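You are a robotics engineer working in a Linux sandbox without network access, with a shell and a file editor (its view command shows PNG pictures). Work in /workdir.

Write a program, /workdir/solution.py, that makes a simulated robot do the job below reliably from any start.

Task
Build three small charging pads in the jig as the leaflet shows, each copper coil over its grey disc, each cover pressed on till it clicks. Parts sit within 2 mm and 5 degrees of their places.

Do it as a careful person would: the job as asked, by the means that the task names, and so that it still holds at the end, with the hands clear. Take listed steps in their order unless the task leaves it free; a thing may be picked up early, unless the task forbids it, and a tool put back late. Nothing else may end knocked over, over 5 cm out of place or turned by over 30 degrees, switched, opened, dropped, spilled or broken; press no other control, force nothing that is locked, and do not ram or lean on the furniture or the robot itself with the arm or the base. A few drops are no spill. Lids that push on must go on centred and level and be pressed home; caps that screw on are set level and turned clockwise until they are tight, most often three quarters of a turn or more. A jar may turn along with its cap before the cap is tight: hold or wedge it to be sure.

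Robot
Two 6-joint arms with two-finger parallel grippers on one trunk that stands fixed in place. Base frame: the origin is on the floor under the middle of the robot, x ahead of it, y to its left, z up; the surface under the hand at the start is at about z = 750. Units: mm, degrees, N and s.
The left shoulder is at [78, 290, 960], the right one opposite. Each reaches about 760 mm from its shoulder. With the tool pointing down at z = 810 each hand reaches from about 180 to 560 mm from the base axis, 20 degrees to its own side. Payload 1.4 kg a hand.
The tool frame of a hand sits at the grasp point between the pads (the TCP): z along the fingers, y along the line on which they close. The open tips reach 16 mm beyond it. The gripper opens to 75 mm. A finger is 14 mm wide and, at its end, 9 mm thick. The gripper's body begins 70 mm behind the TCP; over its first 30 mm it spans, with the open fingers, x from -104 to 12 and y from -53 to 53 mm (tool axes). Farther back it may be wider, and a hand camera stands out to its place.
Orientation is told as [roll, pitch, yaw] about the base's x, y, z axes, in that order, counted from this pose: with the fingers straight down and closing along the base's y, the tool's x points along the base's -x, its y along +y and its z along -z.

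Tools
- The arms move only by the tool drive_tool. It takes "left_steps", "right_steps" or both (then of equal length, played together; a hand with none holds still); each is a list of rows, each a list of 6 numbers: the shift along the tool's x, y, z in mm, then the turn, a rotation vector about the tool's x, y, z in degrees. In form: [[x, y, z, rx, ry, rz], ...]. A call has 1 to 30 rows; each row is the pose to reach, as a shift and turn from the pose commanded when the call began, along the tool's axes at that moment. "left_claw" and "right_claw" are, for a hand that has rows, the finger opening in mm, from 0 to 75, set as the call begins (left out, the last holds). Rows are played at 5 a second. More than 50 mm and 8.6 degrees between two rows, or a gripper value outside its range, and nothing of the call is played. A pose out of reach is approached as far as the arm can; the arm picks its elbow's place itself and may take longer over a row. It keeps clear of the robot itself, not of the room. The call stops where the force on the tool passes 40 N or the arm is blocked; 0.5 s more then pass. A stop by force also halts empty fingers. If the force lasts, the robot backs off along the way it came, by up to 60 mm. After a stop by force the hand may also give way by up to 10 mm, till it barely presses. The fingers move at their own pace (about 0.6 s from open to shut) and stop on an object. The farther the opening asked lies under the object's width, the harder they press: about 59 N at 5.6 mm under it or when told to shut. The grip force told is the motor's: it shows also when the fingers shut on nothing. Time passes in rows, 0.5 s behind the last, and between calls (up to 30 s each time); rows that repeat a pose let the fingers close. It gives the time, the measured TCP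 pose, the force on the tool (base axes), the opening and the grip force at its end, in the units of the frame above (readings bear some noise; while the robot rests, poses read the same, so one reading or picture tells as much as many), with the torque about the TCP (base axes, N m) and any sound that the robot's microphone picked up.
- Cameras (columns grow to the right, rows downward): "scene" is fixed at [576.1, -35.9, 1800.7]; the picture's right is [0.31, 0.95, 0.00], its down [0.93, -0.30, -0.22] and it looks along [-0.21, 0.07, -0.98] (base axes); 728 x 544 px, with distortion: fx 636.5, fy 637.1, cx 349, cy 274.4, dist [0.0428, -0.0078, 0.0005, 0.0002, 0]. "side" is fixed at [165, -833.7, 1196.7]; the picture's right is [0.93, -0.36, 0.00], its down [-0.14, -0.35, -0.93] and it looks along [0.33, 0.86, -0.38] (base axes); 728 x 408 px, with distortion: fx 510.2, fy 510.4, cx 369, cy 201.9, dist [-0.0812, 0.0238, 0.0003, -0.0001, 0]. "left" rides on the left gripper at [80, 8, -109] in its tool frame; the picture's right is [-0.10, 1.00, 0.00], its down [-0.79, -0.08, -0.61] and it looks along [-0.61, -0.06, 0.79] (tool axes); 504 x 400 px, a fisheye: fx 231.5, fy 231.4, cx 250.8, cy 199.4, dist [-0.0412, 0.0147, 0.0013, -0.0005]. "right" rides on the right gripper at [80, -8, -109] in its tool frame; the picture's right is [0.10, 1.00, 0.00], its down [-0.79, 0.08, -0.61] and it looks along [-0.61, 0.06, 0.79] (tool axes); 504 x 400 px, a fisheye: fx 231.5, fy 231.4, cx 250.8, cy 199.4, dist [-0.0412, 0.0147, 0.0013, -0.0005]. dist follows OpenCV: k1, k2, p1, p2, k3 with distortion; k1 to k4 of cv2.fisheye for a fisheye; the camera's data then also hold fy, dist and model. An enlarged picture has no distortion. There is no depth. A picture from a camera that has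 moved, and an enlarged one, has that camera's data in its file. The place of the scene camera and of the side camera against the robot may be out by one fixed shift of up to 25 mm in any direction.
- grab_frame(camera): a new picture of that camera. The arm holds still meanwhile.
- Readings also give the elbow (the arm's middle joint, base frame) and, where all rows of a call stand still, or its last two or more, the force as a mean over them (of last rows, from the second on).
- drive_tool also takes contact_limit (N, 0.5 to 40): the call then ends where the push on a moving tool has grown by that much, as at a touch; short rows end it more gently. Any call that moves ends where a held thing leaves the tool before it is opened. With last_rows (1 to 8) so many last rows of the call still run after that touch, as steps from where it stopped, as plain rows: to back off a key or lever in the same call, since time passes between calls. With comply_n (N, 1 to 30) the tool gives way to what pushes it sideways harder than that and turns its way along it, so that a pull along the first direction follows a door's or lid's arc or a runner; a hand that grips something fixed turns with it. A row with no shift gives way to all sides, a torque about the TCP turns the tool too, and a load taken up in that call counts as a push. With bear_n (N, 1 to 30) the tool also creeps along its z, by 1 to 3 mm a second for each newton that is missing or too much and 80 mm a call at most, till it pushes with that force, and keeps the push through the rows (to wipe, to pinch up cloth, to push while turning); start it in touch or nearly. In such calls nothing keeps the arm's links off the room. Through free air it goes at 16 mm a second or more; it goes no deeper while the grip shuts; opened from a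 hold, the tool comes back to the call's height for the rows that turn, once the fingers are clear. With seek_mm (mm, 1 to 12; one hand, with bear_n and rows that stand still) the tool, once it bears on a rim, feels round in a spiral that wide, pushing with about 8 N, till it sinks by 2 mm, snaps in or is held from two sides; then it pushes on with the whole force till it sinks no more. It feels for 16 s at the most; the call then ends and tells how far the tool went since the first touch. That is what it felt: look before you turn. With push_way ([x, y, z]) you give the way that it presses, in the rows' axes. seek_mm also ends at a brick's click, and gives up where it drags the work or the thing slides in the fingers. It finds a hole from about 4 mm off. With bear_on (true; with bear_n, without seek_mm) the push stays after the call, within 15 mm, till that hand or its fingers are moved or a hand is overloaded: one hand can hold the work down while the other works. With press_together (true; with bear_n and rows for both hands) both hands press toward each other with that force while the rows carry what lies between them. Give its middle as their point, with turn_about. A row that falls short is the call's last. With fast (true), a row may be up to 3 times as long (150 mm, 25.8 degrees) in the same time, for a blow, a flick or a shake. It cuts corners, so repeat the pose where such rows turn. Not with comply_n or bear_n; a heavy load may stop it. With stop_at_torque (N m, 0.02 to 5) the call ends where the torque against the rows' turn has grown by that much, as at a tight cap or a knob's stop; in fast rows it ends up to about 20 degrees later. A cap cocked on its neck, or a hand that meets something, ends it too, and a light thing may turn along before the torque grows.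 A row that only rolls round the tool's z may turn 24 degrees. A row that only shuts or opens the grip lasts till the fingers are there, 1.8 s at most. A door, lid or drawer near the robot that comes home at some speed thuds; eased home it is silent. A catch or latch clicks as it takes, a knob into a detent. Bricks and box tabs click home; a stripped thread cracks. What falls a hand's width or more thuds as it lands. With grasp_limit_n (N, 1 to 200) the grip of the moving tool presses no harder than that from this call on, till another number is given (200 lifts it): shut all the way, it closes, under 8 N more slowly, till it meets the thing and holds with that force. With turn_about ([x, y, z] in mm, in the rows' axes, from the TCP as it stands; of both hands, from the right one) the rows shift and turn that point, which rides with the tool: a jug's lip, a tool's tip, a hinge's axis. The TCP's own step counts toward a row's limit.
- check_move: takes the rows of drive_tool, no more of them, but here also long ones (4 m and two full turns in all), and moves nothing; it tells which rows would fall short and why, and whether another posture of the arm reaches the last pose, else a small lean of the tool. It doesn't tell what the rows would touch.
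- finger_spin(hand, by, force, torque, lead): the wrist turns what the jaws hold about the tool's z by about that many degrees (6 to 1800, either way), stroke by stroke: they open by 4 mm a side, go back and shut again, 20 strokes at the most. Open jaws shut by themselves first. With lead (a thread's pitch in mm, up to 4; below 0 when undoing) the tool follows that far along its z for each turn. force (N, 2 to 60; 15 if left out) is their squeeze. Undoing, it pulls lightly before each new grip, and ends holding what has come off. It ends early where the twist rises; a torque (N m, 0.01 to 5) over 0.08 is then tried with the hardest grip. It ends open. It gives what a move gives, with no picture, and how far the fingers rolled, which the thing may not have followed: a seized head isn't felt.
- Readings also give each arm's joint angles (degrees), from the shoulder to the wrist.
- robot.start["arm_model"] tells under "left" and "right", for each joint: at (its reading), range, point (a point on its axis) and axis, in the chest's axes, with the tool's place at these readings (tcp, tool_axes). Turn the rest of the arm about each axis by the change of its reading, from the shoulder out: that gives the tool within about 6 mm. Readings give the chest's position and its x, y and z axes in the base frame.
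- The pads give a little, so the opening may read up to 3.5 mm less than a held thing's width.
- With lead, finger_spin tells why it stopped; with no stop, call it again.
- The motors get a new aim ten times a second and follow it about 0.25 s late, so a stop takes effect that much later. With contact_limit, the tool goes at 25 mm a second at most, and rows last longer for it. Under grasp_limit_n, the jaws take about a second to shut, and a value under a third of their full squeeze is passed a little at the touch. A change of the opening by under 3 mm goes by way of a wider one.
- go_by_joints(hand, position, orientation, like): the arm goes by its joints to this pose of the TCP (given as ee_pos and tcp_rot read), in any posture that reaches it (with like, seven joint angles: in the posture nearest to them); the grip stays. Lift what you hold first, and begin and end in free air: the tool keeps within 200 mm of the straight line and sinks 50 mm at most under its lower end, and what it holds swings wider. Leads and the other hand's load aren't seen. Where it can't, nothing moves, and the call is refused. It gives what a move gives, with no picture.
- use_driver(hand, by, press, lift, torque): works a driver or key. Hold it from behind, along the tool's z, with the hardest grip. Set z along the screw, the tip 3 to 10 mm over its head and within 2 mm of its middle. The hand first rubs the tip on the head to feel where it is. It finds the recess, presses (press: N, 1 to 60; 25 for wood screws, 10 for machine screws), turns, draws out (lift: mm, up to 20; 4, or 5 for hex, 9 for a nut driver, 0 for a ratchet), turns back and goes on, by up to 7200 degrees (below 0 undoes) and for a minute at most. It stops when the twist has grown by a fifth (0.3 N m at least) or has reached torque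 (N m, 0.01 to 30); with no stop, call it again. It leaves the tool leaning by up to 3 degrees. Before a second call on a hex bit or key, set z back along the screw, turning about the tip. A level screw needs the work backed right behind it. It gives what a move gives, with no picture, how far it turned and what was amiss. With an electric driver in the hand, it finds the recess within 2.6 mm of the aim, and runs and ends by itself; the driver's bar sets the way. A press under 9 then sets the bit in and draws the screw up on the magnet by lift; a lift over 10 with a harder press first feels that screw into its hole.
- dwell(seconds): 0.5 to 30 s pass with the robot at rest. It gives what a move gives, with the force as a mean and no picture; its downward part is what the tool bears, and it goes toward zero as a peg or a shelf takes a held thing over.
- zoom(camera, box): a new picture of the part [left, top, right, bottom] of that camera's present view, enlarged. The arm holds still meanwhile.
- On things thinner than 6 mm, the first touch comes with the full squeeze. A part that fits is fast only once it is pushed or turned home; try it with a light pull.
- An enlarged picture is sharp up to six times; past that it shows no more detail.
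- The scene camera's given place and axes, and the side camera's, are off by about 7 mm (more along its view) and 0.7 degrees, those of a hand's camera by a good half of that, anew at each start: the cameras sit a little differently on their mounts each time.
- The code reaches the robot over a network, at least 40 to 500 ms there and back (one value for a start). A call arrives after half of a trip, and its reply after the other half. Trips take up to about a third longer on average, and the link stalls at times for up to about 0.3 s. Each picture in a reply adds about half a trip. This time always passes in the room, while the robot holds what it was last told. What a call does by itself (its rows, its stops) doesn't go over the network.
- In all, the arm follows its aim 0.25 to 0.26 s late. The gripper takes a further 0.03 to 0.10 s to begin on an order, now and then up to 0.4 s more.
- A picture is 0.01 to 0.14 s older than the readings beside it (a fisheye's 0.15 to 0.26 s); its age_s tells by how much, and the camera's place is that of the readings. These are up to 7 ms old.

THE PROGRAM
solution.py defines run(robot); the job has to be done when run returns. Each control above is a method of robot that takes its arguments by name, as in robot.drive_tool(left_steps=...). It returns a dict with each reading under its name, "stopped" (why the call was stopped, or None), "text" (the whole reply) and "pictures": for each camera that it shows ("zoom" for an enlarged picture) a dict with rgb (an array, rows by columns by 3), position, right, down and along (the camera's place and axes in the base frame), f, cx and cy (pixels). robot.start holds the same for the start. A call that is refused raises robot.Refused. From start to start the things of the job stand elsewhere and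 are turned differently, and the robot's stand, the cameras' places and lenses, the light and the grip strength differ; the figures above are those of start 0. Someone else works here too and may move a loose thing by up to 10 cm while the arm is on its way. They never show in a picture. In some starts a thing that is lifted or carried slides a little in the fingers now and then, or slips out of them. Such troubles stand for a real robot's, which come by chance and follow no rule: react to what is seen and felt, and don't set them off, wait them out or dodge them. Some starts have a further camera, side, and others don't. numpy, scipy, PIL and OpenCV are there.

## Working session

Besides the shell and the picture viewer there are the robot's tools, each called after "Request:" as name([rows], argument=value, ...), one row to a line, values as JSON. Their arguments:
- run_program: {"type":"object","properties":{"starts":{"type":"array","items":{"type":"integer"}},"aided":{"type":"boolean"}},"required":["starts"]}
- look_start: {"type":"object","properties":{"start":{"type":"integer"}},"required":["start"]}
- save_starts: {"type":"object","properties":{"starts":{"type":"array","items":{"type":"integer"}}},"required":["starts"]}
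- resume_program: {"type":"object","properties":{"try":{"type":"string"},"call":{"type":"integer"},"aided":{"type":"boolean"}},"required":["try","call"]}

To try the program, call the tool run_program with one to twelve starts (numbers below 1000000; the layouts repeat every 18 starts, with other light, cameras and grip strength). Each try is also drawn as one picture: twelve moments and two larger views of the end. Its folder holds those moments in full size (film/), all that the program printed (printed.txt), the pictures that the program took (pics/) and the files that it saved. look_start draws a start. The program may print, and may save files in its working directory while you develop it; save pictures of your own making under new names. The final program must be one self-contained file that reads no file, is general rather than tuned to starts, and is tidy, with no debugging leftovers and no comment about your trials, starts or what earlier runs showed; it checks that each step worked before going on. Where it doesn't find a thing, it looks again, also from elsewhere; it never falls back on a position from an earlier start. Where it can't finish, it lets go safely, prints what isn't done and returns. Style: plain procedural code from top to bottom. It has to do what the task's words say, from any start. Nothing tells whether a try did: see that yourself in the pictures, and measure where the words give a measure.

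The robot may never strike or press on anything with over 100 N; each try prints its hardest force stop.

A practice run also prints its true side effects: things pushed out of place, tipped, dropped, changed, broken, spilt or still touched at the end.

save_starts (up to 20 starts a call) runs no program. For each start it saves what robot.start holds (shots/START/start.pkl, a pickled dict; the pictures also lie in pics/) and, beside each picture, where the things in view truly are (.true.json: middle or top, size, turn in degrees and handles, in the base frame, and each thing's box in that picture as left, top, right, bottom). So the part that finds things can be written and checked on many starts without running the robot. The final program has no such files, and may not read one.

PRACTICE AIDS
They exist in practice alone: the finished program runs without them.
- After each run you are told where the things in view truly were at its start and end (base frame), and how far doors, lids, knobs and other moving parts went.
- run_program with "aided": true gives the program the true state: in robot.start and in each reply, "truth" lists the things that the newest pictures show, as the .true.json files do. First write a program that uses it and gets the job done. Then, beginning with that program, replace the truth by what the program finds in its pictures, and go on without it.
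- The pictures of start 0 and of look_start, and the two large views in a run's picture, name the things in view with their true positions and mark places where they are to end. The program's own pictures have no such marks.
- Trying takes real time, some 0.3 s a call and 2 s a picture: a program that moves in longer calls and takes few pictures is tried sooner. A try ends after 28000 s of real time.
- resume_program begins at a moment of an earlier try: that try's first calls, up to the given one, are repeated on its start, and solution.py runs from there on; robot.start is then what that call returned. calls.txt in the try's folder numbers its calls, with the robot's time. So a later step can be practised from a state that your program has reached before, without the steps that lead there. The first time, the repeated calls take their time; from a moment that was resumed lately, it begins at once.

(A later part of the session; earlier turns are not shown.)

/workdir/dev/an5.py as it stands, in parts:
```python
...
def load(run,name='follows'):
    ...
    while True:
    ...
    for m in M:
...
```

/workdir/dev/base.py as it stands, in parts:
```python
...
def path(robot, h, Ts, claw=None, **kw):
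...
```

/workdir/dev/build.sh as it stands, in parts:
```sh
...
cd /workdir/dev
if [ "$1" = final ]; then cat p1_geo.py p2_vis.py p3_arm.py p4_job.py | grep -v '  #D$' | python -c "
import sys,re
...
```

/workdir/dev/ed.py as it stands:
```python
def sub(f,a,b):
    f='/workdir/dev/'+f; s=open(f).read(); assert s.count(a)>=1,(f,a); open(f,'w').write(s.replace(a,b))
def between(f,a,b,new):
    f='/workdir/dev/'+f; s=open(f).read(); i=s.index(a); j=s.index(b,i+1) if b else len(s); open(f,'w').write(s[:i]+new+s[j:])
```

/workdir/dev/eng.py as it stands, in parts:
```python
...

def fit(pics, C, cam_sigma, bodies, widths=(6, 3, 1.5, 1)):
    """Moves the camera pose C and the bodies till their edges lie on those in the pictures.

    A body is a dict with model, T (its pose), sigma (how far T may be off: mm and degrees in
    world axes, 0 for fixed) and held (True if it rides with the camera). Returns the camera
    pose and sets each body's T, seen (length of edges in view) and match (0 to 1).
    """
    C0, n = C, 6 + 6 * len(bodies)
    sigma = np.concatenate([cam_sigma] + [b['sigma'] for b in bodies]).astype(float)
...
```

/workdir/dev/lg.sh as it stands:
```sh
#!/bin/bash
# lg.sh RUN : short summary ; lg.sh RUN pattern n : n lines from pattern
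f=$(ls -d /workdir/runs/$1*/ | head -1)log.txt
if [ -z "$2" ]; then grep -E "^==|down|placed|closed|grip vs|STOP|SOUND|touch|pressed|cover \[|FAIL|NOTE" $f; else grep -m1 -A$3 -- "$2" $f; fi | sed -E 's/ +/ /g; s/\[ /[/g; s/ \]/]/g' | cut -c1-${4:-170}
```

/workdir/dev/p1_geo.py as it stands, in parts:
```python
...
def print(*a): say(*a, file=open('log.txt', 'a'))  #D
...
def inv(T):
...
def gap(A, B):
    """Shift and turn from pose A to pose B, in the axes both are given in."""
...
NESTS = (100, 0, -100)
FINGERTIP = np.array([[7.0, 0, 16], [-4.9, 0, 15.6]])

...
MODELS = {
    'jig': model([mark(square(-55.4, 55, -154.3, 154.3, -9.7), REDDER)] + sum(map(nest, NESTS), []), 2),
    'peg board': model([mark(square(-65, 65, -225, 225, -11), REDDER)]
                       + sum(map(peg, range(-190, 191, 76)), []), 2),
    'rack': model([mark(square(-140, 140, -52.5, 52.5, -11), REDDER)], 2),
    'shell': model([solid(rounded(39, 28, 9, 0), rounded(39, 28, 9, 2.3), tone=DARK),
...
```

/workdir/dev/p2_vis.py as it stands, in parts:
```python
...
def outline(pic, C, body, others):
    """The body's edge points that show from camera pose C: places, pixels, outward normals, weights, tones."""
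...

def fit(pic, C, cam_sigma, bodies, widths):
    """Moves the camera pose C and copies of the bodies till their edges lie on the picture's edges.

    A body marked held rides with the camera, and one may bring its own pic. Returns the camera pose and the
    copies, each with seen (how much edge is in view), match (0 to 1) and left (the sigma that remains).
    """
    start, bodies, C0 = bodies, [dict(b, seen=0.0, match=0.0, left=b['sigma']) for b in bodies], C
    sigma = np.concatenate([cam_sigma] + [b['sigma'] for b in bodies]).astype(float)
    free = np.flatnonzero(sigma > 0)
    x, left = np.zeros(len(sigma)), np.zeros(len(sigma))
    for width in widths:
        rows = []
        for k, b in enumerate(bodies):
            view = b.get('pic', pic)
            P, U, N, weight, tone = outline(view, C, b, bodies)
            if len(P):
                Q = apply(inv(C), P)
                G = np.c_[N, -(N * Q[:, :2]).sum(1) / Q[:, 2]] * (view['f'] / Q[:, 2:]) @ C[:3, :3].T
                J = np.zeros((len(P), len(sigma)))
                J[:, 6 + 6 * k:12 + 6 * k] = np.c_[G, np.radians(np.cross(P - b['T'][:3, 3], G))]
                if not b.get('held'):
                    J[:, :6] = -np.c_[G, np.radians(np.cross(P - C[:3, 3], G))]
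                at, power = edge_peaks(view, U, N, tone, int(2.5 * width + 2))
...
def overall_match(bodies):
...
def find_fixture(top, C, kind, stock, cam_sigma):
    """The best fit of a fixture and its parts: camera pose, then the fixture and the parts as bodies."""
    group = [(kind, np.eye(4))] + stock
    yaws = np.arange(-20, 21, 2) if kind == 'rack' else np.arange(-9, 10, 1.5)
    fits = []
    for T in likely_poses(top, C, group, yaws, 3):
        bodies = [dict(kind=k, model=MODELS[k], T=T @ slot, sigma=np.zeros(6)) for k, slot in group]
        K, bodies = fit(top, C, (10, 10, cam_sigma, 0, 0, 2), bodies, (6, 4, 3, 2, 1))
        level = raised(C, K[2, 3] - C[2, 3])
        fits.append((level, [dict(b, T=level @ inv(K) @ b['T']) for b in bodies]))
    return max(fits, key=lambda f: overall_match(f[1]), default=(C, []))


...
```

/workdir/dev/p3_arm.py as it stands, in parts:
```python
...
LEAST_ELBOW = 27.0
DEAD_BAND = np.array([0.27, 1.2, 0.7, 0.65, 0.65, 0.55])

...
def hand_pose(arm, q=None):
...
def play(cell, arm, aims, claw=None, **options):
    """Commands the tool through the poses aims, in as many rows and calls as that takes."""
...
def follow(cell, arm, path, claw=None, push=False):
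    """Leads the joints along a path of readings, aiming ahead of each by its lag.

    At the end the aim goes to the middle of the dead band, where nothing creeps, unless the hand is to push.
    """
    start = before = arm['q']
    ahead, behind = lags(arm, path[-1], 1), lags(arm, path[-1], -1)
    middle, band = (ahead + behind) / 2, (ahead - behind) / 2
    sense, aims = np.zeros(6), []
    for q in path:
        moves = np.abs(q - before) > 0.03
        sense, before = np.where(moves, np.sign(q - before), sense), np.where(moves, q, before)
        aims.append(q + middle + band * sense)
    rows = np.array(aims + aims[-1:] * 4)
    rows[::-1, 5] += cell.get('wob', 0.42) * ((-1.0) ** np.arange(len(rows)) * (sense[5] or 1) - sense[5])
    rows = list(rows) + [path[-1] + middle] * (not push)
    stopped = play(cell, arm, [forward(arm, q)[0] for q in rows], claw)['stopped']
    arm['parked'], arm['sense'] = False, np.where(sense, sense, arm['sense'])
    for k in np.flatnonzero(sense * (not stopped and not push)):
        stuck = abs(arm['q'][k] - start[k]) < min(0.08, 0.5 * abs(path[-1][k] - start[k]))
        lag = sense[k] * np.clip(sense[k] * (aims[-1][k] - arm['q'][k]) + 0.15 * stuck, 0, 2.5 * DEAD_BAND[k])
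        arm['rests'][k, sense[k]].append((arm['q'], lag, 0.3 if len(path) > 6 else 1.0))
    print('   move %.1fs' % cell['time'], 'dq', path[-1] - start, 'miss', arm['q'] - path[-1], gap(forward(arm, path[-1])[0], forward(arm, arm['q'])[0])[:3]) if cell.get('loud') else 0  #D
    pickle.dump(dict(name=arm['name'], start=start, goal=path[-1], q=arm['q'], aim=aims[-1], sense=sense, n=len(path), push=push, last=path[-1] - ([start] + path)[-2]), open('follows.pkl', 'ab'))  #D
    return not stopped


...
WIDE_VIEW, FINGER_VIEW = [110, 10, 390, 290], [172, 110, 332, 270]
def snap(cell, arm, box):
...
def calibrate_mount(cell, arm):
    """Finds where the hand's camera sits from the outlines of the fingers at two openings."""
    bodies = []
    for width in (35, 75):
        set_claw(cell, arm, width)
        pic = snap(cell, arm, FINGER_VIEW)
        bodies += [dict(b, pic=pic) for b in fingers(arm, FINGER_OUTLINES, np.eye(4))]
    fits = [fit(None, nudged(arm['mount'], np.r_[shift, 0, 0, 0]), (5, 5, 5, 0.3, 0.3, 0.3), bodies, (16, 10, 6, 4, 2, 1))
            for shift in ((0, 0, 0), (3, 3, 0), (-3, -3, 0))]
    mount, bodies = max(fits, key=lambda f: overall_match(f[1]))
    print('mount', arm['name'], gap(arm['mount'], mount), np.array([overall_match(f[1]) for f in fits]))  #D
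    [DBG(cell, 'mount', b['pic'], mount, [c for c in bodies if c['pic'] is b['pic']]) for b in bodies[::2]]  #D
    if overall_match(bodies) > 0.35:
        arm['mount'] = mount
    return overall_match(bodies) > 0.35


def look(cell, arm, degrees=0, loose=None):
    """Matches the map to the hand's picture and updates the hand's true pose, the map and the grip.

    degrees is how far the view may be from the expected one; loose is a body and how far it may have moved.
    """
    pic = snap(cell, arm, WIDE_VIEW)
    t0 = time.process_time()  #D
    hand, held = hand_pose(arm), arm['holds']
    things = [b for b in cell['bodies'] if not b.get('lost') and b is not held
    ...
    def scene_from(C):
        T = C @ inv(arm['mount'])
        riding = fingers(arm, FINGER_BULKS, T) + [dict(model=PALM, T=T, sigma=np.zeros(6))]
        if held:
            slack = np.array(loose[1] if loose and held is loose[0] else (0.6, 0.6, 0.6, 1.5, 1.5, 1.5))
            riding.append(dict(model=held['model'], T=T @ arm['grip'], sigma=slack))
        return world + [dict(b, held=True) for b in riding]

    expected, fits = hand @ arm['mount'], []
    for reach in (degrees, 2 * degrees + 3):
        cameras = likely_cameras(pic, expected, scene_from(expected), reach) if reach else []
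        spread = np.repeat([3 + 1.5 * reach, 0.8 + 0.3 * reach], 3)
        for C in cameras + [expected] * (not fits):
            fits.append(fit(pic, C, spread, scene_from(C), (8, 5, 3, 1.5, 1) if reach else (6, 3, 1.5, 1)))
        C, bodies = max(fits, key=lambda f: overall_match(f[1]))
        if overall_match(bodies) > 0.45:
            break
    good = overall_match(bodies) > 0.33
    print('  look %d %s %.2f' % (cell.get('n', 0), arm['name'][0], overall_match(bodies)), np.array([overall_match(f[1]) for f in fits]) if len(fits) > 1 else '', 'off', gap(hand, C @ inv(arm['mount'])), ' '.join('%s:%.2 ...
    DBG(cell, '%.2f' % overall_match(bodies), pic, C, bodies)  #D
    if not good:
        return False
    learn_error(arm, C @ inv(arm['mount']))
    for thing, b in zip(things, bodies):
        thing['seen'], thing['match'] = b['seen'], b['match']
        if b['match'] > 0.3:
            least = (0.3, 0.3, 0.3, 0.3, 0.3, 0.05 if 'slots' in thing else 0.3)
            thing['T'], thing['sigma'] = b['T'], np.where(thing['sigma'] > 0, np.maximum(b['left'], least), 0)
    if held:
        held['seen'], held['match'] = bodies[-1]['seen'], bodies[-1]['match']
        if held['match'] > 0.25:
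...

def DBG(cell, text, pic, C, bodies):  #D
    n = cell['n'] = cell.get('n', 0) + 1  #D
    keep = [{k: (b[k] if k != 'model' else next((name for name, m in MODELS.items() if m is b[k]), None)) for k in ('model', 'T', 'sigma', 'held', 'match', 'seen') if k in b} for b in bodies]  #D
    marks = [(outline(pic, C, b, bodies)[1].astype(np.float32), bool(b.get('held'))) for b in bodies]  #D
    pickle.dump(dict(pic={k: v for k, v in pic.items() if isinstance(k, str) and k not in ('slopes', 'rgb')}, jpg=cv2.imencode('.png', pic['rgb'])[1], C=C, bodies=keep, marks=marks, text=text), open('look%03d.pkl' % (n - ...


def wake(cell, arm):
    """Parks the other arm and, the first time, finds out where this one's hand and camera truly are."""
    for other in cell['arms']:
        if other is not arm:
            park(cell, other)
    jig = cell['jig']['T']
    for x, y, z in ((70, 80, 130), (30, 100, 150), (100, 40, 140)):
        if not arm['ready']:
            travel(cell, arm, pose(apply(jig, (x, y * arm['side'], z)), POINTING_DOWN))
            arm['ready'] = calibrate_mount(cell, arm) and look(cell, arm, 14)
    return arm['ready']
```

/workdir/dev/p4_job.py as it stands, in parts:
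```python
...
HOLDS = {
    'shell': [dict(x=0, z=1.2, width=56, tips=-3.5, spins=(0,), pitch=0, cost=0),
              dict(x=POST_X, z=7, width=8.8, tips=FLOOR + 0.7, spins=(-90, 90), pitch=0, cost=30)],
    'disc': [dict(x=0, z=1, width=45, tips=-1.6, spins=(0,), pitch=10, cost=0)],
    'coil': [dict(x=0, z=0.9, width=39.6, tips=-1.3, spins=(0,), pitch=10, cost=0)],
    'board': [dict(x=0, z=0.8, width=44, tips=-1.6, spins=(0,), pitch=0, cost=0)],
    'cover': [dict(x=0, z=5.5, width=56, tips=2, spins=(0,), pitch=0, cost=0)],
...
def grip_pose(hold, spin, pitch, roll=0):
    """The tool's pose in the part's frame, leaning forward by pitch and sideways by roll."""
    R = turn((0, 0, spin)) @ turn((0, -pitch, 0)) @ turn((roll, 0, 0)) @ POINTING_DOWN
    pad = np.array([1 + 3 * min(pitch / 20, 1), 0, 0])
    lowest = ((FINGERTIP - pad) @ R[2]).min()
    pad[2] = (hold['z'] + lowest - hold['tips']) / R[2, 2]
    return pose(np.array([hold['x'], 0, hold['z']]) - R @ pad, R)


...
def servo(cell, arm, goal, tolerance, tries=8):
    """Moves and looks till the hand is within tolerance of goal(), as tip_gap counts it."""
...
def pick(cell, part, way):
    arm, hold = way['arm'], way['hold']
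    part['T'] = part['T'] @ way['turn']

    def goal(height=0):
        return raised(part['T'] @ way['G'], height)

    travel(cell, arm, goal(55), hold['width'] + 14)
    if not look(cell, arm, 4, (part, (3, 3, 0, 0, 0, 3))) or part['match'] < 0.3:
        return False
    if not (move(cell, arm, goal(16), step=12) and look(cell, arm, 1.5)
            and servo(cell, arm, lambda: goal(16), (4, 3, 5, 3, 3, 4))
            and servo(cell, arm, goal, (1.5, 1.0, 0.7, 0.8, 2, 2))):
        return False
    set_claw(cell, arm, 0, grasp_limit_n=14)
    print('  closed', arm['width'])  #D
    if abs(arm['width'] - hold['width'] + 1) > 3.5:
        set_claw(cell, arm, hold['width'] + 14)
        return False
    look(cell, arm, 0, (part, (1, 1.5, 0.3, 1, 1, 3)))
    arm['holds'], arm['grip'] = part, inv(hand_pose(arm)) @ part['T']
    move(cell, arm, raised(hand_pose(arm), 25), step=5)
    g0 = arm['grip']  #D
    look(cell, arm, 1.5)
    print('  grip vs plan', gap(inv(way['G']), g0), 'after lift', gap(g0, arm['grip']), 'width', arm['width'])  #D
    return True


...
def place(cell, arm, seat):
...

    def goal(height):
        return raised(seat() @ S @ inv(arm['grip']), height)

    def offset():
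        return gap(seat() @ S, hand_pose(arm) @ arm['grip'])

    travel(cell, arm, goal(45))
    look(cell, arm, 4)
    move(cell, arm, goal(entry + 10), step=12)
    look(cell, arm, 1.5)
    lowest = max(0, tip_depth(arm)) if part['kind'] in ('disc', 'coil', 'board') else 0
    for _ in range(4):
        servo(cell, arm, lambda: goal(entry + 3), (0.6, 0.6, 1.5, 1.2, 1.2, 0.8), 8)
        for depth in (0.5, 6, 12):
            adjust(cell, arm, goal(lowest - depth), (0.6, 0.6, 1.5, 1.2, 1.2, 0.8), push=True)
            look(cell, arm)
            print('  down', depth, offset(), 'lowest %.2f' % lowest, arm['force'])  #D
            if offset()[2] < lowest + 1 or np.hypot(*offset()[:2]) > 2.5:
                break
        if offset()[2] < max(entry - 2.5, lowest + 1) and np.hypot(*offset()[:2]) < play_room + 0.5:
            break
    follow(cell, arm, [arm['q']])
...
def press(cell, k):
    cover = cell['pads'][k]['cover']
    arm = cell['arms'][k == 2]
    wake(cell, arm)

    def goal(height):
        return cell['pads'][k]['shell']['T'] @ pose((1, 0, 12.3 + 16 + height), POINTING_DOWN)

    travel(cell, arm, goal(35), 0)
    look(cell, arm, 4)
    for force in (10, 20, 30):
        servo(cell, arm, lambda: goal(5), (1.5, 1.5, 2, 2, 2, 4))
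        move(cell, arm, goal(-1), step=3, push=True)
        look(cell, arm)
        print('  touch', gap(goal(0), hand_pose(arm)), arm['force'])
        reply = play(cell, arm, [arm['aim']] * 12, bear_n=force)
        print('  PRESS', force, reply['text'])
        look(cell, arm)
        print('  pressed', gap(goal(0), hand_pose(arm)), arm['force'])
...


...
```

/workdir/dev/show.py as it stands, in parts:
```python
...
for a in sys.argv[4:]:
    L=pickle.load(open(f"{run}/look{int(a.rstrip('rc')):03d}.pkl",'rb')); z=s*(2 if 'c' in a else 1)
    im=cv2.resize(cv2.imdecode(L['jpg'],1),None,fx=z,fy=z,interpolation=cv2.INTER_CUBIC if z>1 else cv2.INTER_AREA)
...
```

```bash
cd /workdir/dev; cat > /tmp/t.py <<'EOF'
import sys; sys.path.insert(0,'/workdir/dev')
from an5 import *
M=load('017')
for i in list(range(0,21))+list(range(41,62)):
    m=M[i]; s=m['sense']
    print(i,m['n'],' | '.join('%+5.2f %5.2f %+.2f'%(np.clip((m['goal']-m['start'])[k],-9,9),s[k]*(m['aim']-m['q'])[k],(m['q']-m['goal'])[k]) if s[k] else '            %+.2f'%(m['q']-m['goal'])[k] for k in range(6)))
EOF
python /tmp/t.py
```

```text
0 11 +9.00  0.37 -0.10 | +9.00  1.35 -0.15 | -9.00  0.58 -0.12 | +5.83  0.39 +0.26 | -0.67  0.65 +0.00 | +9.00  0.85 -0.30
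1 1 +0.12  0.41 -0.06 | +0.22  1.48 -0.15 | -0.24  0.71 +0.12 |             -0.06 |             +0.00 | +0.32  0.77 +0.04
2 4 +0.06  0.33 +0.07 | +0.57  1.43 +0.13 | +5.93  0.09 +0.61 | -6.40  0.41 -0.24 |             -0.01 | -0.04  0.62 +0.07
3 2             -0.07 | -0.56  1.74 +0.54 |             -0.17 | -0.24  0.55 +0.14 |             +0.01 |             +0.03
4 2             +0.02 |             +0.14 | +1.03  0.47 -0.35 | -1.37  0.95 +0.45 | -0.21  0.76 +0.11 |             +0.02
5 4 -0.22  0.33 +0.06 | -0.04  1.19 +0.31 | -7.88  0.24 -0.45 | +7.82  0.38 +0.03 | +0.10  0.75 -0.10 | -0.32  0.78 +0.16
6 4 -0.06  0.35 +0.02 | +0.10  1.24 +0.13 | +6.50  0.58 -0.25 | -6.50  0.54 -0.17 | +0.10  0.68 +0.21 | -0.16  0.73 +0.02
7 2             -0.01 | -0.50  2.08 +0.22 | +0.96  0.59 -0.15 |             +0.07 | -0.45  0.98 +0.24 |             -0.01
8 3             +0.01 |             -0.08 | +1.56  0.86 -0.35 | -1.74  0.85 +0.22 | -0.25  0.93 +0.06 |             +0.01
9 4 +0.19  0.45 -0.09 | -2.13  1.92 -0.06 | -4.03  0.27 -0.19 | +6.27  0.34 +0.05 | +0.20  0.66 +0.10 | +0.19  0.86 -0.09
10 4 +0.09  0.48 -0.08 | +0.74  1.31 +0.01 | +5.77  0.25 +0.37 | -6.32  0.53 -0.18 | -0.10  0.79 -0.10 | +0.09  0.80 +0.02
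11 1             -0.01 |             +0.04 |             +0.13 |             -0.07 | -0.34  0.99 +0.14 |             -0.01
12 3             -0.01 | +0.78  1.54 -0.22 |             +0.31 | -0.51  0.38 -0.27 | -0.16  0.86 -0.04 |             -0.01
13 5 -0.13  0.41 +0.07 | +0.17  1.37 +0.01 | -9.00  0.67 +0.30 | +8.90  0.47 -0.10 | +0.51  0.72 -0.00 | -0.23  0.89 +0.17
14 4 -0.07  0.50 +0.06 | +0.44  1.30 +0.09 | +5.70  0.60 -0.11 | -6.34  0.88 +0.32 |             -0.01 | -0.17  0.89 +0.06
15 2             -0.04 |             -0.03 |             -0.01 | -0.70  0.61 -0.06 |             +0.02 | +0.32  0.87 -0.06
16 3             -0.07 | +0.93  1.54 -0.19 |             +0.35 | -0.39  0.44 -0.21 | -0.26  0.63 -0.25 | -0.27  0.85 -0.00
17 4 +0.22  0.51 -0.04 | -0.97  1.95 +0.01 | -6.53  0.54 +0.04 | +7.51  0.48 -0.06 | +0.50  0.82 -0.10 | +0.12  0.87 -0.04
18 4 +0.04  0.46 +0.03 | +0.43  1.22 +0.19 | +5.96  0.46 +0.07 | -6.39  0.53 -0.06 | +0.10  0.66 +0.10 | +0.04  0.82 +0.03
19 1             -0.02 | -0.47  1.93 -0.02 | +0.39  0.05 +0.45 |             -0.16 | -0.25  0.84 +0.04 |             -0.02
20 3             -0.02 |             +0.00 | +1.36  0.17 +0.20 | -1.85  0.66 +0.09 |             +0.00 | +0.19  0.94 -0.11
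41 12 +9.00  0.29 +0.16 | -9.00  1.72 -0.04 | +9.00  0.58 -0.19 | -3.78  0.67 +0.08 | +0.69  0.71 -0.00 | +9.00  0.85 -0.14
42 1 +0.07  0.37 -0.01 | +0.10  1.14 +0.32 | -0.52  0.81 +0.10 | +0.56  0.44 +0.14 |             +0.00 | +0.37  0.80 -0.01
43 4             +0.07 | +1.37  1.02 +0.22 | +4.09  0.47 +0.00 | -6.03  0.54 -0.08 |             +0.00 |             -0.03
44 1             +0.07 | -0.31  1.64 -0.09 | +0.24  0.58 -0.11 |             +0.07 | +0.10  0.73 -0.03 |             +0.07
45 4             +0.04 |             +0.04 | +2.05  0.67 -0.15 | -2.52  0.65 +0.09 | +0.20  0.71 +0.01 |             +0.03
46 4 -0.82  0.38 -0.04 | -1.58  1.54 -0.13 | -5.78  0.70 -0.09 | +7.93  0.38 +0.08 | -0.28  0.78 -0.00 | -0.72  0.71 +0.06
47 4 +0.04  0.30 +0.07 | +1.87  1.19 -0.04 | +4.23  0.53 +0.04 | -5.95  0.61 +0.01 |             -0.00 | -0.06  0.76 +0.07
48 1             -0.07 | -0.40  1.46 -0.16 | +0.55  0.23 +0.32 |             -0.02 | -0.53  1.03 +0.25 |             +0.03
49 3             -0.05 |             +0.01 | +1.75  0.27 +0.17 | -2.58  0.33 -0.27 | -0.38  0.94 +0.02 |             +0.05
50 4 +0.41  0.43 -0.09 | -0.90  1.29 -0.27 | -7.79  1.17 +0.43 | +9.00  0.73 -0.31 | +0.64  0.72 -0.00 | +0.20  0.98 -0.19
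51 4 +0.09  0.37 +0.01 | +1.95  1.28 -0.09 | +3.77  0.39 +0.00 | -5.58  0.61 +0.09 |             -0.00 | +0.19  0.84 +0.11
52 1             +0.07 |             -0.10 |             +0.15 |             -0.18 | -0.67  0.88 -0.04 | -0.38  0.86 +0.05
53 3             -0.02 | +1.10  1.19 +0.04 |             -0.09 | -0.40  0.54 -0.02 | +0.24  0.59 +0.12 | +0.30  0.92 -0.02
54 4 -0.29  0.45 +0.06 | -3.40  1.43 -0.03 | -2.42  0.56 -0.37 | +5.33  0.38 +0.19 | +0.35  0.75 -0.07 | -0.29  0.78 -0.04
55 4 -0.06  0.36 -0.06 | +1.81  1.32 -0.10 | +4.45  0.07 +0.33 | -6.05  0.32 -0.23 | +0.07  0.70 -0.00 | +0.04  0.85 +0.04
56 1             -0.00 | +0.17  1.39 -0.13 |             +0.07 | -0.16  0.47 -0.01 | -0.44  0.85 -0.05 |             -0.00
57 3             +0.03 | +1.26  1.20 +0.14 |             +0.01 | -0.66  0.44 -0.05 |             +0.01 |             +0.03
58 5 +0.41  0.32 +0.06 | -3.15  1.28 -0.18 | -4.59  0.62 -0.15 | +7.09  0.51 -0.02 | +0.49  0.63 +0.07 | +0.32  0.82 +0.06
59 4 -0.06  0.46 +0.07 | +1.95  1.43 -0.13 | +4.26  0.18 +0.14 | -5.85  0.33 -0.15 | -0.07  0.74 -0.14 | -0.06  0.87 +0.07
60 2             +0.01 | -0.39  1.72 +0.30 |             -0.02 | -0.25  0.60 +0.15 | +0.48  0.80 -0.12 |             +0.00
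61 3             -0.12 | +0.88  1.52 -0.18 |             +0.11 | -0.72  0.34 -0.16 | +0.14  0.93 -0.21 |             -0.02
```

```bash
cd /workdir/dev; cat > /tmp/t.py <<'EOF'
import sys; sys.path.insert(0,'/workdir/dev')
from an5 import *
M=load('017')
for nm,idx in (('wob A',range(0,21)),('no A',range(21,41)),('wob B',range(41,62)),('no B',range(62,82))):
    s=''
    for k in range(6):
        for d in (1,-1):
            v=[d*(M[i]['aim']-M[i]['q'])[k] for i in idx if M[i]['sense'][k]==d and abs(M[i]['q']-M[i]['start'])[k]>0.12]
            s+=' %.2f±%.2f'%(np.mean(v),np.std(v)) if v else ' -'
        s+=' |'
    print(nm,s)
    print('   idle',[np.std([ (M[i]['q']-M[i]['start'])[k] for i in idx if M[i]['sense'][k]==0] or [0]).round(2) for k in range(6)])
EOF
python /tmp/t.py
```

```text
wob A  0.40±0.08 0.33±0.00 | 1.35±0.12 1.97±0.06 | 0.41±0.25 0.50±0.18 | 0.41±0.05 0.62±0.19 | 0.71±0.06 0.83±0.13 | 0.83±0.04 0.79±0.05 |
   idle [np.float64(0.03), np.float64(0.08), np.float64(0.2), np.float64(0.08), np.float64(0.01), np.float64(0.02)]
no A  0.43±0.03 0.44±0.07 | 1.60±0.25 1.80±0.30 | 0.19±0.30 0.94±0.50 | 0.70±0.37 0.55±0.24 | 0.68±0.11 0.75±0.10 | 0.63±0.08 0.50±0.12 |
   idle [np.float64(0.04), np.float64(0.03), np.float64(0.19), np.float64(0.0), np.float64(0.06), np.float64(0.05)]
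wob B  0.35±0.06 0.40±0.04 | 1.25±0.14 1.48±0.15 | 0.40±0.19 0.77±0.22 | 0.49±0.13 0.49±0.13 | 0.70±0.06 0.87±0.10 | 0.85±0.04 0.78±0.06 |
   idle [np.float64(0.06), np.float64(0.06), np.float64(0.08), np.float64(0.1), np.float64(0.0), np.float64(0.03)]
no B  0.37±0.00 0.44±0.02 | 1.46±0.16 1.55±0.21 | 0.34±0.32 0.85±0.36 | 0.61±0.14 0.49±0.20 | 0.69±0.07 0.81±0.07 | 0.62±0.09 0.59±0.12 |
   idle [np.float64(0.06), np.float64(0.04), np.float64(0.07), np.float64(0.09), np.float64(0.07), np.float64(0.04)]
```

```bash
cd /workdir/dev
cat > /tmp/e5.py <<'EOF'
import sys; sys.path.insert(0,'/workdir/dev')
from ed import *
between('p3_arm.py',"    rows = np.array(aims + aims[-1:] * 4)","    stopped = play(",'''    rows = np.array([(start + middle + aims[0]) / 2] + aims + aims[-1:] * 3)
    rows[::-1, 5] += WOBBLE * ((-1.0) ** np.arange(len(rows)) * (sense[5] or 1) - sense[5])
    if not push:
        rows = np.vstack([rows, path[-1] + middle + np.r_[0.5 * (band * sense)[:5], -WOBBLE * (sense[5] or 1)], path[-1] + middle])
''')
sub('p3_arm.py',"DEAD_BAND = np.array([0.27, 1.2, 0.7, 0.65, 0.65, 0.55])","DEAD_BAND = np.array([0.38, 1.35, 0.6, 0.55, 0.75, 0.8])\nWOBBLE = 0.42")
sub('p3_arm.py',"    At the end the aim goes","    The wrist's aim wobbles inside its dead band, which keeps the robot's own pose solver from resting early.\n    At the end the aim goes")
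sub('p2_vis.py',"def fit(pic, C,","def fit(pics, C,")
sub('p2_vis.py',"may bring its own pic.","may bring its own pics.")
sub('p2_vis.py',"""        for k, b in enumerate(bodies):
            view = b.get('pic', pic)
""","""        for k, b, view in [(k, b, view) for k, b in enumerate(bodies) for view in b.get('pics', pics)]:
""")
sub('p2_vis.py',"fit(top, C,","fit([top], C,")
sub('p3_arm.py',"dict(b, pic=pic)","dict(b, pics=[pic])")
sub('p3_arm.py',"DBG(cell, 'mount', b['pic'], mount, [c for c in bodies if c['pic'] is b['pic']])","DBG(cell, 'mount', b['pics'], mount, [c for c in bodies if c['pics'][0] is b['pics'][0]])")
sub('p3_arm.py',"fits.append(fit(pic, C,","fits.append(fit([pic], C,")
sub('p3_arm.py',"def look(cell, arm, degrees=0, loose=None):","def look(cell, arm, degrees=0, loose=None, close=True):")
sub('p3_arm.py',"    good = overall_match(bodies) > 0.33\n","""    good = overall_match(bodies) > 0.33
    pics = [pic]
    if good and close:
        pics.append(snap(cell, arm, FINGER_VIEW))
        C, bodies = fit(pics, C, spread, scene_from(C), (3, 2, 1.5, 1), bodies)
""")
sub('p2_vis.py',"cam_sigma, bodies, widths):","cam_sigma, bodies, widths, guess=None):")
sub('p2_vis.py',"    for width in widths:\n        rows = []\n","""    if guess:
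        bodies = [dict(b, T=other['T']) for b, other in zip(bodies, guess)]
        x[6:] = np.concatenate([gap(a['T'], b['T']) for a, b in zip(start, bodies)]) * (sigma[6:] > 0)
    for width in widths:
        rows = []
""")
sub('p3_arm.py',"DBG(cell, '%.2f' % overall_match(bodies), pic, C, bodies)","DBG(cell, '%.2f' % overall_match(bodies), pics, C, bodies)")
between('p3_arm.py',"def DBG(","def wake(",'''def DBG(cell, text, pics, C, bodies):  #D
    n = cell['n'] = cell.get('n', 0) + 1  #D
    keep = [{k: (b[k] if k != 'model' else next((name for name, m in MODELS.items() if m is b[k]), None)) for k in ('model', 'T', 'sigma', 'held', 'match', 'seen') if k in b} for b in bodies]  #D
    views = [dict(pic={k: v for k, v in pic.items() if isinstance(k, str) and k not in ('slopes', 'rgb')}, jpg=cv2.imencode('.png', pic['rgb'])[1], marks=[(outline(pic, C, b, bodies)[1].astype(np.float32), bool(b.get('held'))) for b in bodies]) for pic in pics]  #D
    pickle.dump(dict(views=views, C=C, bodies=keep, text=text), open('look%03d.pkl' % (n - 1), 'wb'))  #D


''')
sub('p3_arm.py',"riding.append(dict(model=held['model'], T=T @ arm['grip'], sigma=slack))","riding.append(dict(model=held['model'], T=T @ arm['taken'], sigma=slack))")
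sub('p3_arm.py',"(0.6, 0.6, 0.6, 1.5, 1.5, 1.5)","(0.5, 0.5, 0.5, 2, 2, 1.5)")
sub('p4_job.py',"    arm['holds'], arm['grip'] = part, inv(hand_pose(arm)) @ part['T']\n","    arm['holds'] = part\n    arm['grip'] = arm['taken'] = inv(hand_pose(arm)) @ part['T']\n")
sub('p4_job.py',"look(cell, arm, 4, (part, (3, 3, 0, 0, 0, 3)))","look(cell, arm, 4, (part, (3, 3, 0, 0, 0, 3)), close=False)")
sub('p4_job.py',"    look(cell, arm, 4)\n","    look(cell, arm, 4, close=False)\n")
sub('p3_arm.py',"look(cell, arm, 14)","look(cell, arm, 14, close=False)")
sub('p1_geo.py',"FINGERTIP = np.array([[7.0, 0, 16], [-4.9, 0, 15.6]])","FINGERTIP = np.array([[7.0, 0, 17.2], [-4.9, 0, 17.2]])")
sub('p4_job.py',"tips=-3.5","tips=-4.5"); sub('p4_job.py',"z=1, width=45, tips=-1.6","z=1, width=45, tips=-2.2"); sub('p4_job.py',"tips=-1.3","tips=-1.7"); sub('p4_job.py',"width=44, tips=-1.6","width=44, tips=-2"); sub('p4_job.py',"tips=2,","tips=1.5,")
sub('p4_job.py',"pad = np.array([1 + 3 * min(pitch / 20, 1), 0, 0])","pad = np.array([1 + 3 * min(pitch / 12, 1), 0, 0])")
sub('p4_job.py',"    for _ in range(4):\n        servo(","    for _ in range(2):\n        servo(")
sub('p4_job.py',"for depth in (0.5, 6, 12):","for depth in (0.5, 8):")
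sub('p4_job.py',"for force in (10, 20, 30):","for force in (15,):")
sub('p4_job.py',"        print('  PRESS', force, reply['text'])\n","")
sub('show.py',"""L=pickle.load(open(f"{run}/look{int(a.rstrip('rc')):03d}.pkl",'rb'));""","""L=pickle.load(open(f"{run}/look{int(a.rstrip('rcz')):03d}.pkl",'rb')); L.update(L['views'][-1 if 'z' in a else 0]);""")
EOF
python /tmp/e5.py; ./build.sh
```

```text
1103 solution.py
```

Request:
run_program(starts=[0,6,9], aided=true)

```text
start 0: the program ran to its end; ended at 1216 s after 746 calls; force stops 0; side effects: none; picture: runs/018_start0/film.png
truly, at the start (base frame, mm): bottom shell middle [365.0, 333.0, 771.0], turned -4.0 degrees; ferrite disc middle [526.0, 177.0, 767.0], turned -90.0 degrees; copper coil middle [528.0, -51.0, 767.0], turned -90.0 degrees; circuit board middle [450.0, 86.0, 768.0], turned -90.0 degrees; bottom shell middle [465.0, 326.0, 771.0], turned -4.0 degrees; ferrite disc middle [527.0, 101.0, 767.0], turned -90.0 degrees; copper coil middle [529.0, -127.0, 767.0], turned -90.0 degrees; circuit board middle [451.0, -14.0, 768.0], turned -90.0 degrees; bottom shell middle [565.0, 320.0, 771.0], turned -4.0 degrees; ferrite disc middle [527.0, 25.0, 767.0], turned -90.0 degrees; copper coil middle [529.0, -203.0, 767.0], turned -90.0 degrees; circuit board middle [452.0, -114.0, 768.0], turned -90.0 degrees; top cover middle [364.0, -322.0, 771.0], turned -4.0 degrees; top cover middle [463.0, -329.0, 771.0], turned -4.0 degrees; top cover middle [563.0, -336.0, 771.0], turned -4.0 degrees; peg board middle [498.0, -14.0, 761.0], turned -90.0 degrees
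truly, at the end (base frame, mm): bottom shell middle [350.0, -10.0, 773.0], turned -90.0 degrees; ferrite disc middle [367.0, 90.0, 773.0], turned -72.0 degrees; copper coil middle [369.0, -109.0, 779.0], turned -121.0 degrees; circuit board middle [331.0, 90.0, 774.0], turned -90.0 degrees; bottom shell middle [350.0, 90.0, 773.0], turned -90.0 degrees; ferrite disc middle [366.0, -9.0, 773.0], turned -64.0 degrees; copper coil middle [366.0, -10.0, 775.0], turned -108.0 degrees; circuit board middle [331.0, -10.0, 774.0], turned -90.0 degrees; bottom shell middle [350.0, -110.0, 773.0], turned -90.0 degrees; ferrite disc middle [367.0, -110.0, 773.0], turned -57.0 degrees; copper coil middle [367.0, 90.0, 775.0], turned -104.0 degrees; circuit board middle [331.0, -110.0, 774.0], turned -90.0 degrees; top cover middle [356.0, 90.0, 776.0], turned -90.0 degrees; top cover middle [356.0, -10.0, 776.0], turned -89.0 degrees; top cover middle [356.0, -110.0, 777.0], turned -89.0 degrees; post cap middle [325.0, 445.0, 757.0], turned -90.0 degrees

start 6: the program ran to its end; ended at 1273 s after 790 calls; force stops 0; side effects: none; picture: runs/018_start6/film.png
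truly, at the start (base frame, mm): bottom shell middle [373.0, 256.0, 771.0], turned 1.0 degrees; ferrite disc middle [542.0, 141.0, 767.0], turned -91.0 degrees; copper coil middle [539.0, -87.0, 767.0], turned -91.0 degrees; circuit board middle [464.0, 52.0, 768.0], turned -91.0 degrees; bottom shell middle [473.0, 257.0, 771.0], turned 1.0 degrees; ferrite disc middle [541.0, 65.0, 767.0], turned -91.0 degrees; copper coil middle [538.0, -163.0, 767.0], turned -91.0 degrees; circuit board middle [463.0, -48.0, 768.0], turned -91.0 degrees; bottom shell middle [573.0, 259.0, 771.0], turned 1.0 degrees; ferrite disc middle [540.0, -11.0, 767.0], turned -91.0 degrees; copper coil middle [537.0, -239.0, 767.0], turned -91.0 degrees; circuit board middle [461.0, -148.0, 768.0], turned -91.0 degrees; top cover middle [328.0, -371.0, 771.0], turned 4.0 degrees; top cover middle [427.0, -364.0, 771.0], turned 4.0 degrees; top cover middle [527.0, -357.0, 771.0], turned 4.0 degrees; cover board middle [427.0, -364.0, 758.0], turned -86.0 degrees
truly, at the end (base frame, mm): bottom shell middle [350.0, -160.0, 773.0], turned -89.0 degrees; ferrite disc middle [366.0, 40.0, 773.0], turned -72.0 degrees; copper coil middle [367.0, -160.0, 775.0], turned -123.0 degrees; circuit board middle [331.0, 40.0, 774.0], turned -90.0 degrees; bottom shell middle [350.0, 40.0, 773.0], turned -90.0 degrees; ferrite disc middle [370.0, -62.0, 778.0], turned -54.0 degrees; copper coil middle [368.0, -60.0, 781.0], turned -101.0 degrees; circuit board middle [332.0, -59.0, 774.0], turned -90.0 degrees; bottom shell middle [350.0, -60.0, 773.0], turned -90.0 degrees; ferrite disc middle [367.0, -160.0, 773.0], turned -124.0 degrees; copper coil middle [366.0, 40.0, 775.0], turned -99.0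 degrees; circuit board middle [332.0, -161.0, 774.0], turned -89.0 degrees; top cover middle [356.0, 40.0, 776.0], turned -91.0 degrees; top cover middle [356.0, -60.0, 780.0], turned -90.0 degrees; top cover middle [356.0, -160.0, 776.0], turned -89.0 degrees; post cap middle [325.0, 395.0, 757.0], turned -90.0 degrees

start 9: the program crashed; ended at 196 s after 114 calls; force stops 0; side effects: mini shell1 is still touched; picture: runs/018_start9/film.png
truly, at the start (base frame, mm): bottom shell middle [360.0, 282.0, 771.0], turned 2.0 degrees; ferrite disc middle [532.0, 129.0, 767.0], turned -89.0 degrees; copper coil middle [534.0, -99.0, 767.0], turned -89.0 degrees; circuit board middle [455.0, 39.0, 768.0], turned -89.0 degrees; bottom shell middle [460.0, 286.0, 771.0], turned 2.0 degrees; ferrite disc middle [532.0, 53.0, 767.0], turned -89.0 degrees; copper coil middle [534.0, -175.0, 767.0], turned -89.0 degrees; circuit board middle [456.0, -61.0, 768.0], turned -89.0 degrees; bottom shell middle [560.0, 289.0, 771.0], turned 2.0 degrees; ferrite disc middle [533.0, -23.0, 767.0], turned -89.0 degrees; copper coil middle [535.0, -251.0, 767.0], turned -89.0 degrees; circuit board middle [457.0, -161.0, 768.0], turned -89.0 degrees; top cover middle [310.0, -370.0, 771.0], turned 0.0 degrees; top cover middle [410.0, -370.0, 771.0], turned 0.0 degrees; top cover middle [510.0, -371.0, 771.0], turned 0.0 degrees; post cap middle [325.0, 395.0, 757.0], turned -90.0 degrees
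truly, at the end (base frame, mm): bottom shell middle [360.0, 284.0, 795.0], turned 2.0 degrees; ferrite disc middle [532.0, 129.0, 767.0], turned -89.0 degrees; copper coil middle [534.0, -99.0, 767.0], turned -89.0 degrees; circuit board middle [455.0, 39.0, 768.0], turned -89.0 degrees; bottom shell middle [350.0, 40.0, 773.0], turned -90.0 degrees; ferrite disc middle [532.0, 53.0, 767.0], turned -89.0 degrees; copper coil middle [534.0, -175.0, 767.0], turned -89.0 degrees; circuit board middle [456.0, -61.0, 768.0], turned -89.0 degrees; bottom shell middle [350.0, -60.0, 773.0], turned -90.0 degrees; ferrite disc middle [533.0, -23.0, 767.0], turned -89.0 degrees; copper coil middle [535.0, -251.0, 767.0], turned -89.0 degrees; circuit board middle [457.0, -161.0, 768.0], turned -89.0 degrees; top cover middle [310.0, -370.0, 771.0], turned 0.0 degrees; top cover middle [410.0, -370.0, 771.0], turned 0.0 degrees; top cover middle [510.0, -371.0, 771.0], turned 0.0 degrees; shell board middle [460.0, 292.0, 758.0], turned -88.0 degrees
Traceback (most recent call last):
  File "solution.py", line 1096, in run
    if not pick(cell, part, way) or not place(cell, way['arm'], lambda: seat_of(cell, kind, k)):
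                                        ~~~~~^^^^^^^^^^^^^^^^^^^^^^^^^^^^^^^^^^^^^^^^^^^^^^^^^^
  File "solution.py", line 1013, in place
    travel(cell, arm, goal(45))
                      ~~~~^^^^
  File "solution.py", line 1008, in goal
    return raised(seat() @ S @ inv(arm['grip']), height)
                  ~~~~~~~^~~
ValueError: matmul: Input operand 1 does not have enough dimensions (has 0, gufunc core with signature (n?,k),(k,m?)->(n?,m?) requires 1)
```

```bash
cd /workdir; ls -la --time-style=full-iso runs/018*/top.pkl runs/018*/log.txt; for r in 018_start0 018_start6; do dev/lg.sh $r | grep -E "==|down|placed|SOUND" | sed -E 's/^(== [a-z]+) \[[^]]*\] (nest . [a-z]+ pitch [0-9]+).*/\1 \2/; s/lowest (....).*/\1/' | cut -c1-70 | awk '/^==/{printf "\n%s",$0;next}{printf " |%s",$0}' | cut -c1-330; done
```

```text
-rw-r--r-- 1 agent agent   85973 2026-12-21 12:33:34.923374068 +0000 runs/018_start0/log.txt
-rw-r--r-- 1 agent agent 4082809 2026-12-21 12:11:29.423374068 +0000 runs/018_start0/top.pkl
-rw-r--r-- 1 agent agent   90857 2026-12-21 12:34:46.107374068 +0000 runs/018_start6/log.txt
-rw-r--r-- 1 agent agent 4082809 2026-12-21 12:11:29.411374068 +0000 runs/018_start6/top.pkl
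-rw-r--r-- 1 agent agent   10521 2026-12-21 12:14:23.619374068 +0000 runs/018_start9/log.txt
-rw-r--r-- 1 agent agent 4082809 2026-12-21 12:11:29.067374068 +0000 runs/018_start9/top.pkl

== shell nest 0 left pitch 0 | down 0.5 [0.5 -0.04 2.56 -0.17 0.15 0.27] 0.00 | down 8 [0.12 -0.14 0.28 -0.13 0.28 0.29] 0.00 | placed [0.15 -0.2 0.44 -0.19 0.54 0.34] match 0.55
== shell nest 1 left pitch 0 | down 0.5 [1.02 -0.8 3.99 0.03 -0.11 -0.57] 0.00 | down 8 [0.56 -0.43 0.5 0.01 0.36 -0.11] 0.00 | placed [0.51 -0.41 0.66 -0.04 0.42 -0.02] match 0.59
== shell nest 2 left pitch 10 | down 0.5 [-0.11 0.21 0.94 -0.21 -0.45 0.19] 0.00 | placed [0. 0.19 0.47 -0.02 0.28 0.42] match 0.60
== disc nest 0 left pitch 10 | down 0.5 [-0. -0.46 2.47 -1.9 -2.36 0.36] 2.83 | placed [-0.52 -0.16 1.72 -0.22 -1.37 -0.32] match 0.35
== disc nest 1 left pitch 10 | down 0.5 [2.04 -2.35 5.46 -0.21 -1.17 -0.14] 2.50 | down 0.5 [1.38 -1.59 5.39 -0.32 -0.6 0.09] 2.50 | down 8 [2.31 -0.66 5.13 0.28 5.72 -0.24] 2.50 | placed [-1.43 0.26 1.98 -0.14 -1.4 -0.34] match 0.35
== disc nest 2 left pitch 20 | down 0.5 [-0.25 -0.56 2.25 -0.32 0.36 0.24] 1.89 | placed [-0.87 0.02 2.14 0.58 -2.86 -0.47] match 0.38
== coil nest 0 right pitch 10 | down 0.5 [1.31 0.74 2.7 0.8 2.01 0.36] 1.17 | down 8 [-0.17 -0.27 -0.04 0.93 1.27 -0.26] 1.17 | placed [0.08 -0.1 -0.42 0.06 0.7 -0.16] match 0.64
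== coil nest 1 right pitch 10 | down 0.5 [-0.45 -0.01 1.52 -0.59 1.06 -0.67] 2.08 | placed [-0.01 -0.39 -0.64 0.14 0.43 0.1] match 0.67
== coil nest 2 right pitch 15 | down 0.5 [0.82 1. 4.63 0.81 -1.48 -0.15] 3.54 | down 8 [0.23 1.14 3.65 -0.46 0.46 0.66] 3.54 | placed [3.6 1.33 1.32 -3.11 3.17 0.18] match 0.42
== board nest 2 right pitch 0 | down 0.5 [-1.75 -0.97 4.78 -0.78 0.16 0.33] 2.51 | down 8 [-1.52 -0.81 4.2 0.25 0.48 0.38] 2.51 | down 0.5 [0.21 0.29 1.98 0.43 -0.09 0.26] 2.51 | placed [-0.17 0.25 -0.27 0.13 0.6 0.01] match 0.57
== board nest 0 left pitch 0 | down 0.5 [0.77 -0.41 3.66 0.3 -0.5 0.12] 3.16 | placed [0.26 -0.25 -0.12 -0.13 0.55 0.] match 0.61
== board nest 1 right pitch 0 | down 0.5 [0.18 0.3 3.03 -0.78 0.18 -0.14] 2.62 | placed [-0.31 -0.23 0.12 0.02 0.64 0.29] match 0.56
== cover nest 0 right pitch 0 | down 0.5 [-0.36 -0.38 1.57 0.34 -0.25 0.03] 0.00 |SOUND heard: snap | down 8 [-0.09 -0.17 0.22 0.59 0.13 0.11] 0.00 | placed [-0.05 -0.18 0.07 -0.12 0.36 0.08] match 0.72
== cover nest 1 right pitch 0 | down 0.5 [-0.41 0.45 1.46 0.03 0.11 -0.01] 0.00 |SOUND heard: snap | down 8 [-0.18 0. 0.41 -0.03 0.1 0.23] 0.00 | placed [0.09 -0. 0.14 -0. 0.28 0.15] match 0.71
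== cover nest 2 right pitch 0 | down 0.5 [-0.33 -0.4 1.15 -0.07 0.44 0.03] 0.00 | down 8 [-0.39 -0.51 1.22 -0.1 0.66 0.16] 0.00 | down 0.5 [-0.36 -0.59 1.03 0.43 0.04 0.3] 0.00 | down 8 [-0.34 -0.43 1.1 0.34 0.19 0.14] 0.00 | placed [-0.2 -0.45 1.08 -0.16 -0.27 -0.02] match 0.73

== shell nest 0 left pitch 0 | down 0.5 [1.38 -1.13 3.87 -0.64 -0.1 -0.12] 0.00 | down 8 [0.94 -0.71 3.37 -0.56 0.09 -0.02] 0.00 | down 0.5 [0.63 -0.34 0.89 -0.63 -0.33 0.16] 0.00 | placed [0.57 -0.27 0.35 0. 0.38 0.24] match 0.56
== shell nest 1 left pitch 0 | down 0.5 [0.69 -0.63 4.18 -0.33 -0.57 0.11] 0.00 | down 8 [0.39 -0.14 0.55 -0.05 0.37 0.12] 0.00 | placed [0.51 -0.3 0.65 0.1 0.4 0.1] match 0.56
== shell nest 2 left pitch 25 | down 0.5 [0.65 -0.39 3.51 0.07 0.15 0.14] 0.00 | down 8 [0.63 -0. 0.52 -0.03 -0.16 0.35] 0.00 | placed [0.52 -0.05 0.55 0.08 -0.02 0.43] match 0.57
== disc nest 0 left pitch 10 | down 0.5 [-0.41 -0.2 2.51 -1.76 -1.31 0.27] 2.72 | placed [-0.62 0.29 1.58 0.29 -1.72 -0.27] match 0.33
== disc nest 1 left pitch 15 | down 0.5 [1.27 -1.91 5.74 -1.09 -1.48 0.51] 4.09 | down 8 [1.99 -2.56 5.62 -1.27 -1.09 -0.21] 4.09 | down 0.5 [1.2 -1.77 5.69 -0.79 -0.69 -0.74] 4.09 | down 8 [1.45 -1.94 5.67 -0.78 -0.69 0.03] 4.09 | placed [-0.23 0.25 0. 0. 0. 0.03] match 0.13
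== disc nest 2 right pitch 20 | down 0.5 [1.38 0.87 6.02 -0.05 -1.39 -0.01] 2.67 | down 8 [1.94 0.88 4.98 -0.16 6.02 0.18] 2.67 | down 0.5 [-0.3 0.04 4.14 -0.32 0.52 -0.03] 2.67 | down 8 [-0.66 0.11 2.79 -0.36 0.57 -0.] 2.67 | placed [-0.86 0.06 1.2 0.14 -1.79 -0.05] match 0.43
== coil nest 0 right pitch 10 | down 0.5 [0.9 0.22 2.23 0.81 1.97 0.33] 2.78 | placed [0.54 0.05 -0.86 0.01 0.29 0.26] match 0.64
== coil nest 1 right pitch 10 | down 0.5 [0.15 0.15 7.05 -0.58 -0.3 -0.23] 2.77 | down 8 [0.44 0.21 6.88 -0.13 -0.4 -0.37] 2.77 | down 0.5 [0.65 0.27 6.97 -0.08 -0.47 -0.37] 2.77 | down 8 [1.17 0.44 6.63 1.29 -0.43 -0.34] 2.77 | placed [3.5 0.62 2.69 3.46 2.72 -0.14] match 0.37
== coil nest 2 right pitch 15 | down 0.5 [2.93 1.02 3.38 0.09 0.22 0.26] 0.69 | down 0.5 [0.67 0.64 2.84 -0.56 -0.09 -0.42] 0.69 | down 8 [0.36 0.19 0.16 -1.06 1.19 0.29] 0.69 | placed [0.51 0.12 -0.58 0.14 0.32 0.1] match 0.64
== board nest 2 right pitch 0 | down 0.5 [0.39 0.38 1.98 -0.75 -0.78 0.05] 1.73 | placed [0.22 -0.24 0.04 0.13 0.53 0.17] match 0.59
== board nest 0 left pitch 0 | down 0.5 [0.78 -0.52 3.82 0.29 -0.84 0.4] 4.05 | placed [0.03 -0.27 -0.04 0.04 0.5 0.8] match 0.57
== board nest 1 right pitch 0 | down 0.5 [0.9 1.11 5.12 -0.03 0.13 -0.15] 2.60 | down 8 [0.42 0.44 2.84 -0.34 0.28 0.31] 2.60 | placed [0.06 0.23 0.31 -0.1 0.92 -0.12] match 0.57
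== cover nest 0 right pitch 0 | down 0.5 [-0.24 0.14 1.12 0.12 -0.22 0.01] 0.00 | down 8 [-0.11 0.42 0.94 0.21 -0.28 -0.07] 0.00 |SOUND heard: snap | placed [-0.09 0.12 0.27 -0.04 0.33 -0.19] match 0.69
== cover nest 1 right pitch 0 | down 0.5 [0.32 0.31 3.28 -0.28 0.04 -0.09] 0.00 | down 8 [0.31 0.35 3.28 -0.32 0.07 -0.05] 0.00 | down 0.5 [-0.11 -0.23 3.28 -0.29 -0.04 -0.11] 0.00 | down 8 [-0.08 -0.29 3.31 -0.16 -0.02 0.47] 0.00 | placed [-0.26 -0.14 4.18 3.82 4.18 0.7] match 0.69
== cover nest 2 right pitch 0 | down 0.5 [-0.48 0.07 1.3 -0.42 0.64 -0.1] 0.00 |SOUND heard: snap | down 8 [-0.08 0.08 0.01 -0.36 0.18 0.04] 0.00 | placed [0.06 0.04 -0.14 0.06 0.1 0.08] match 0.70
```

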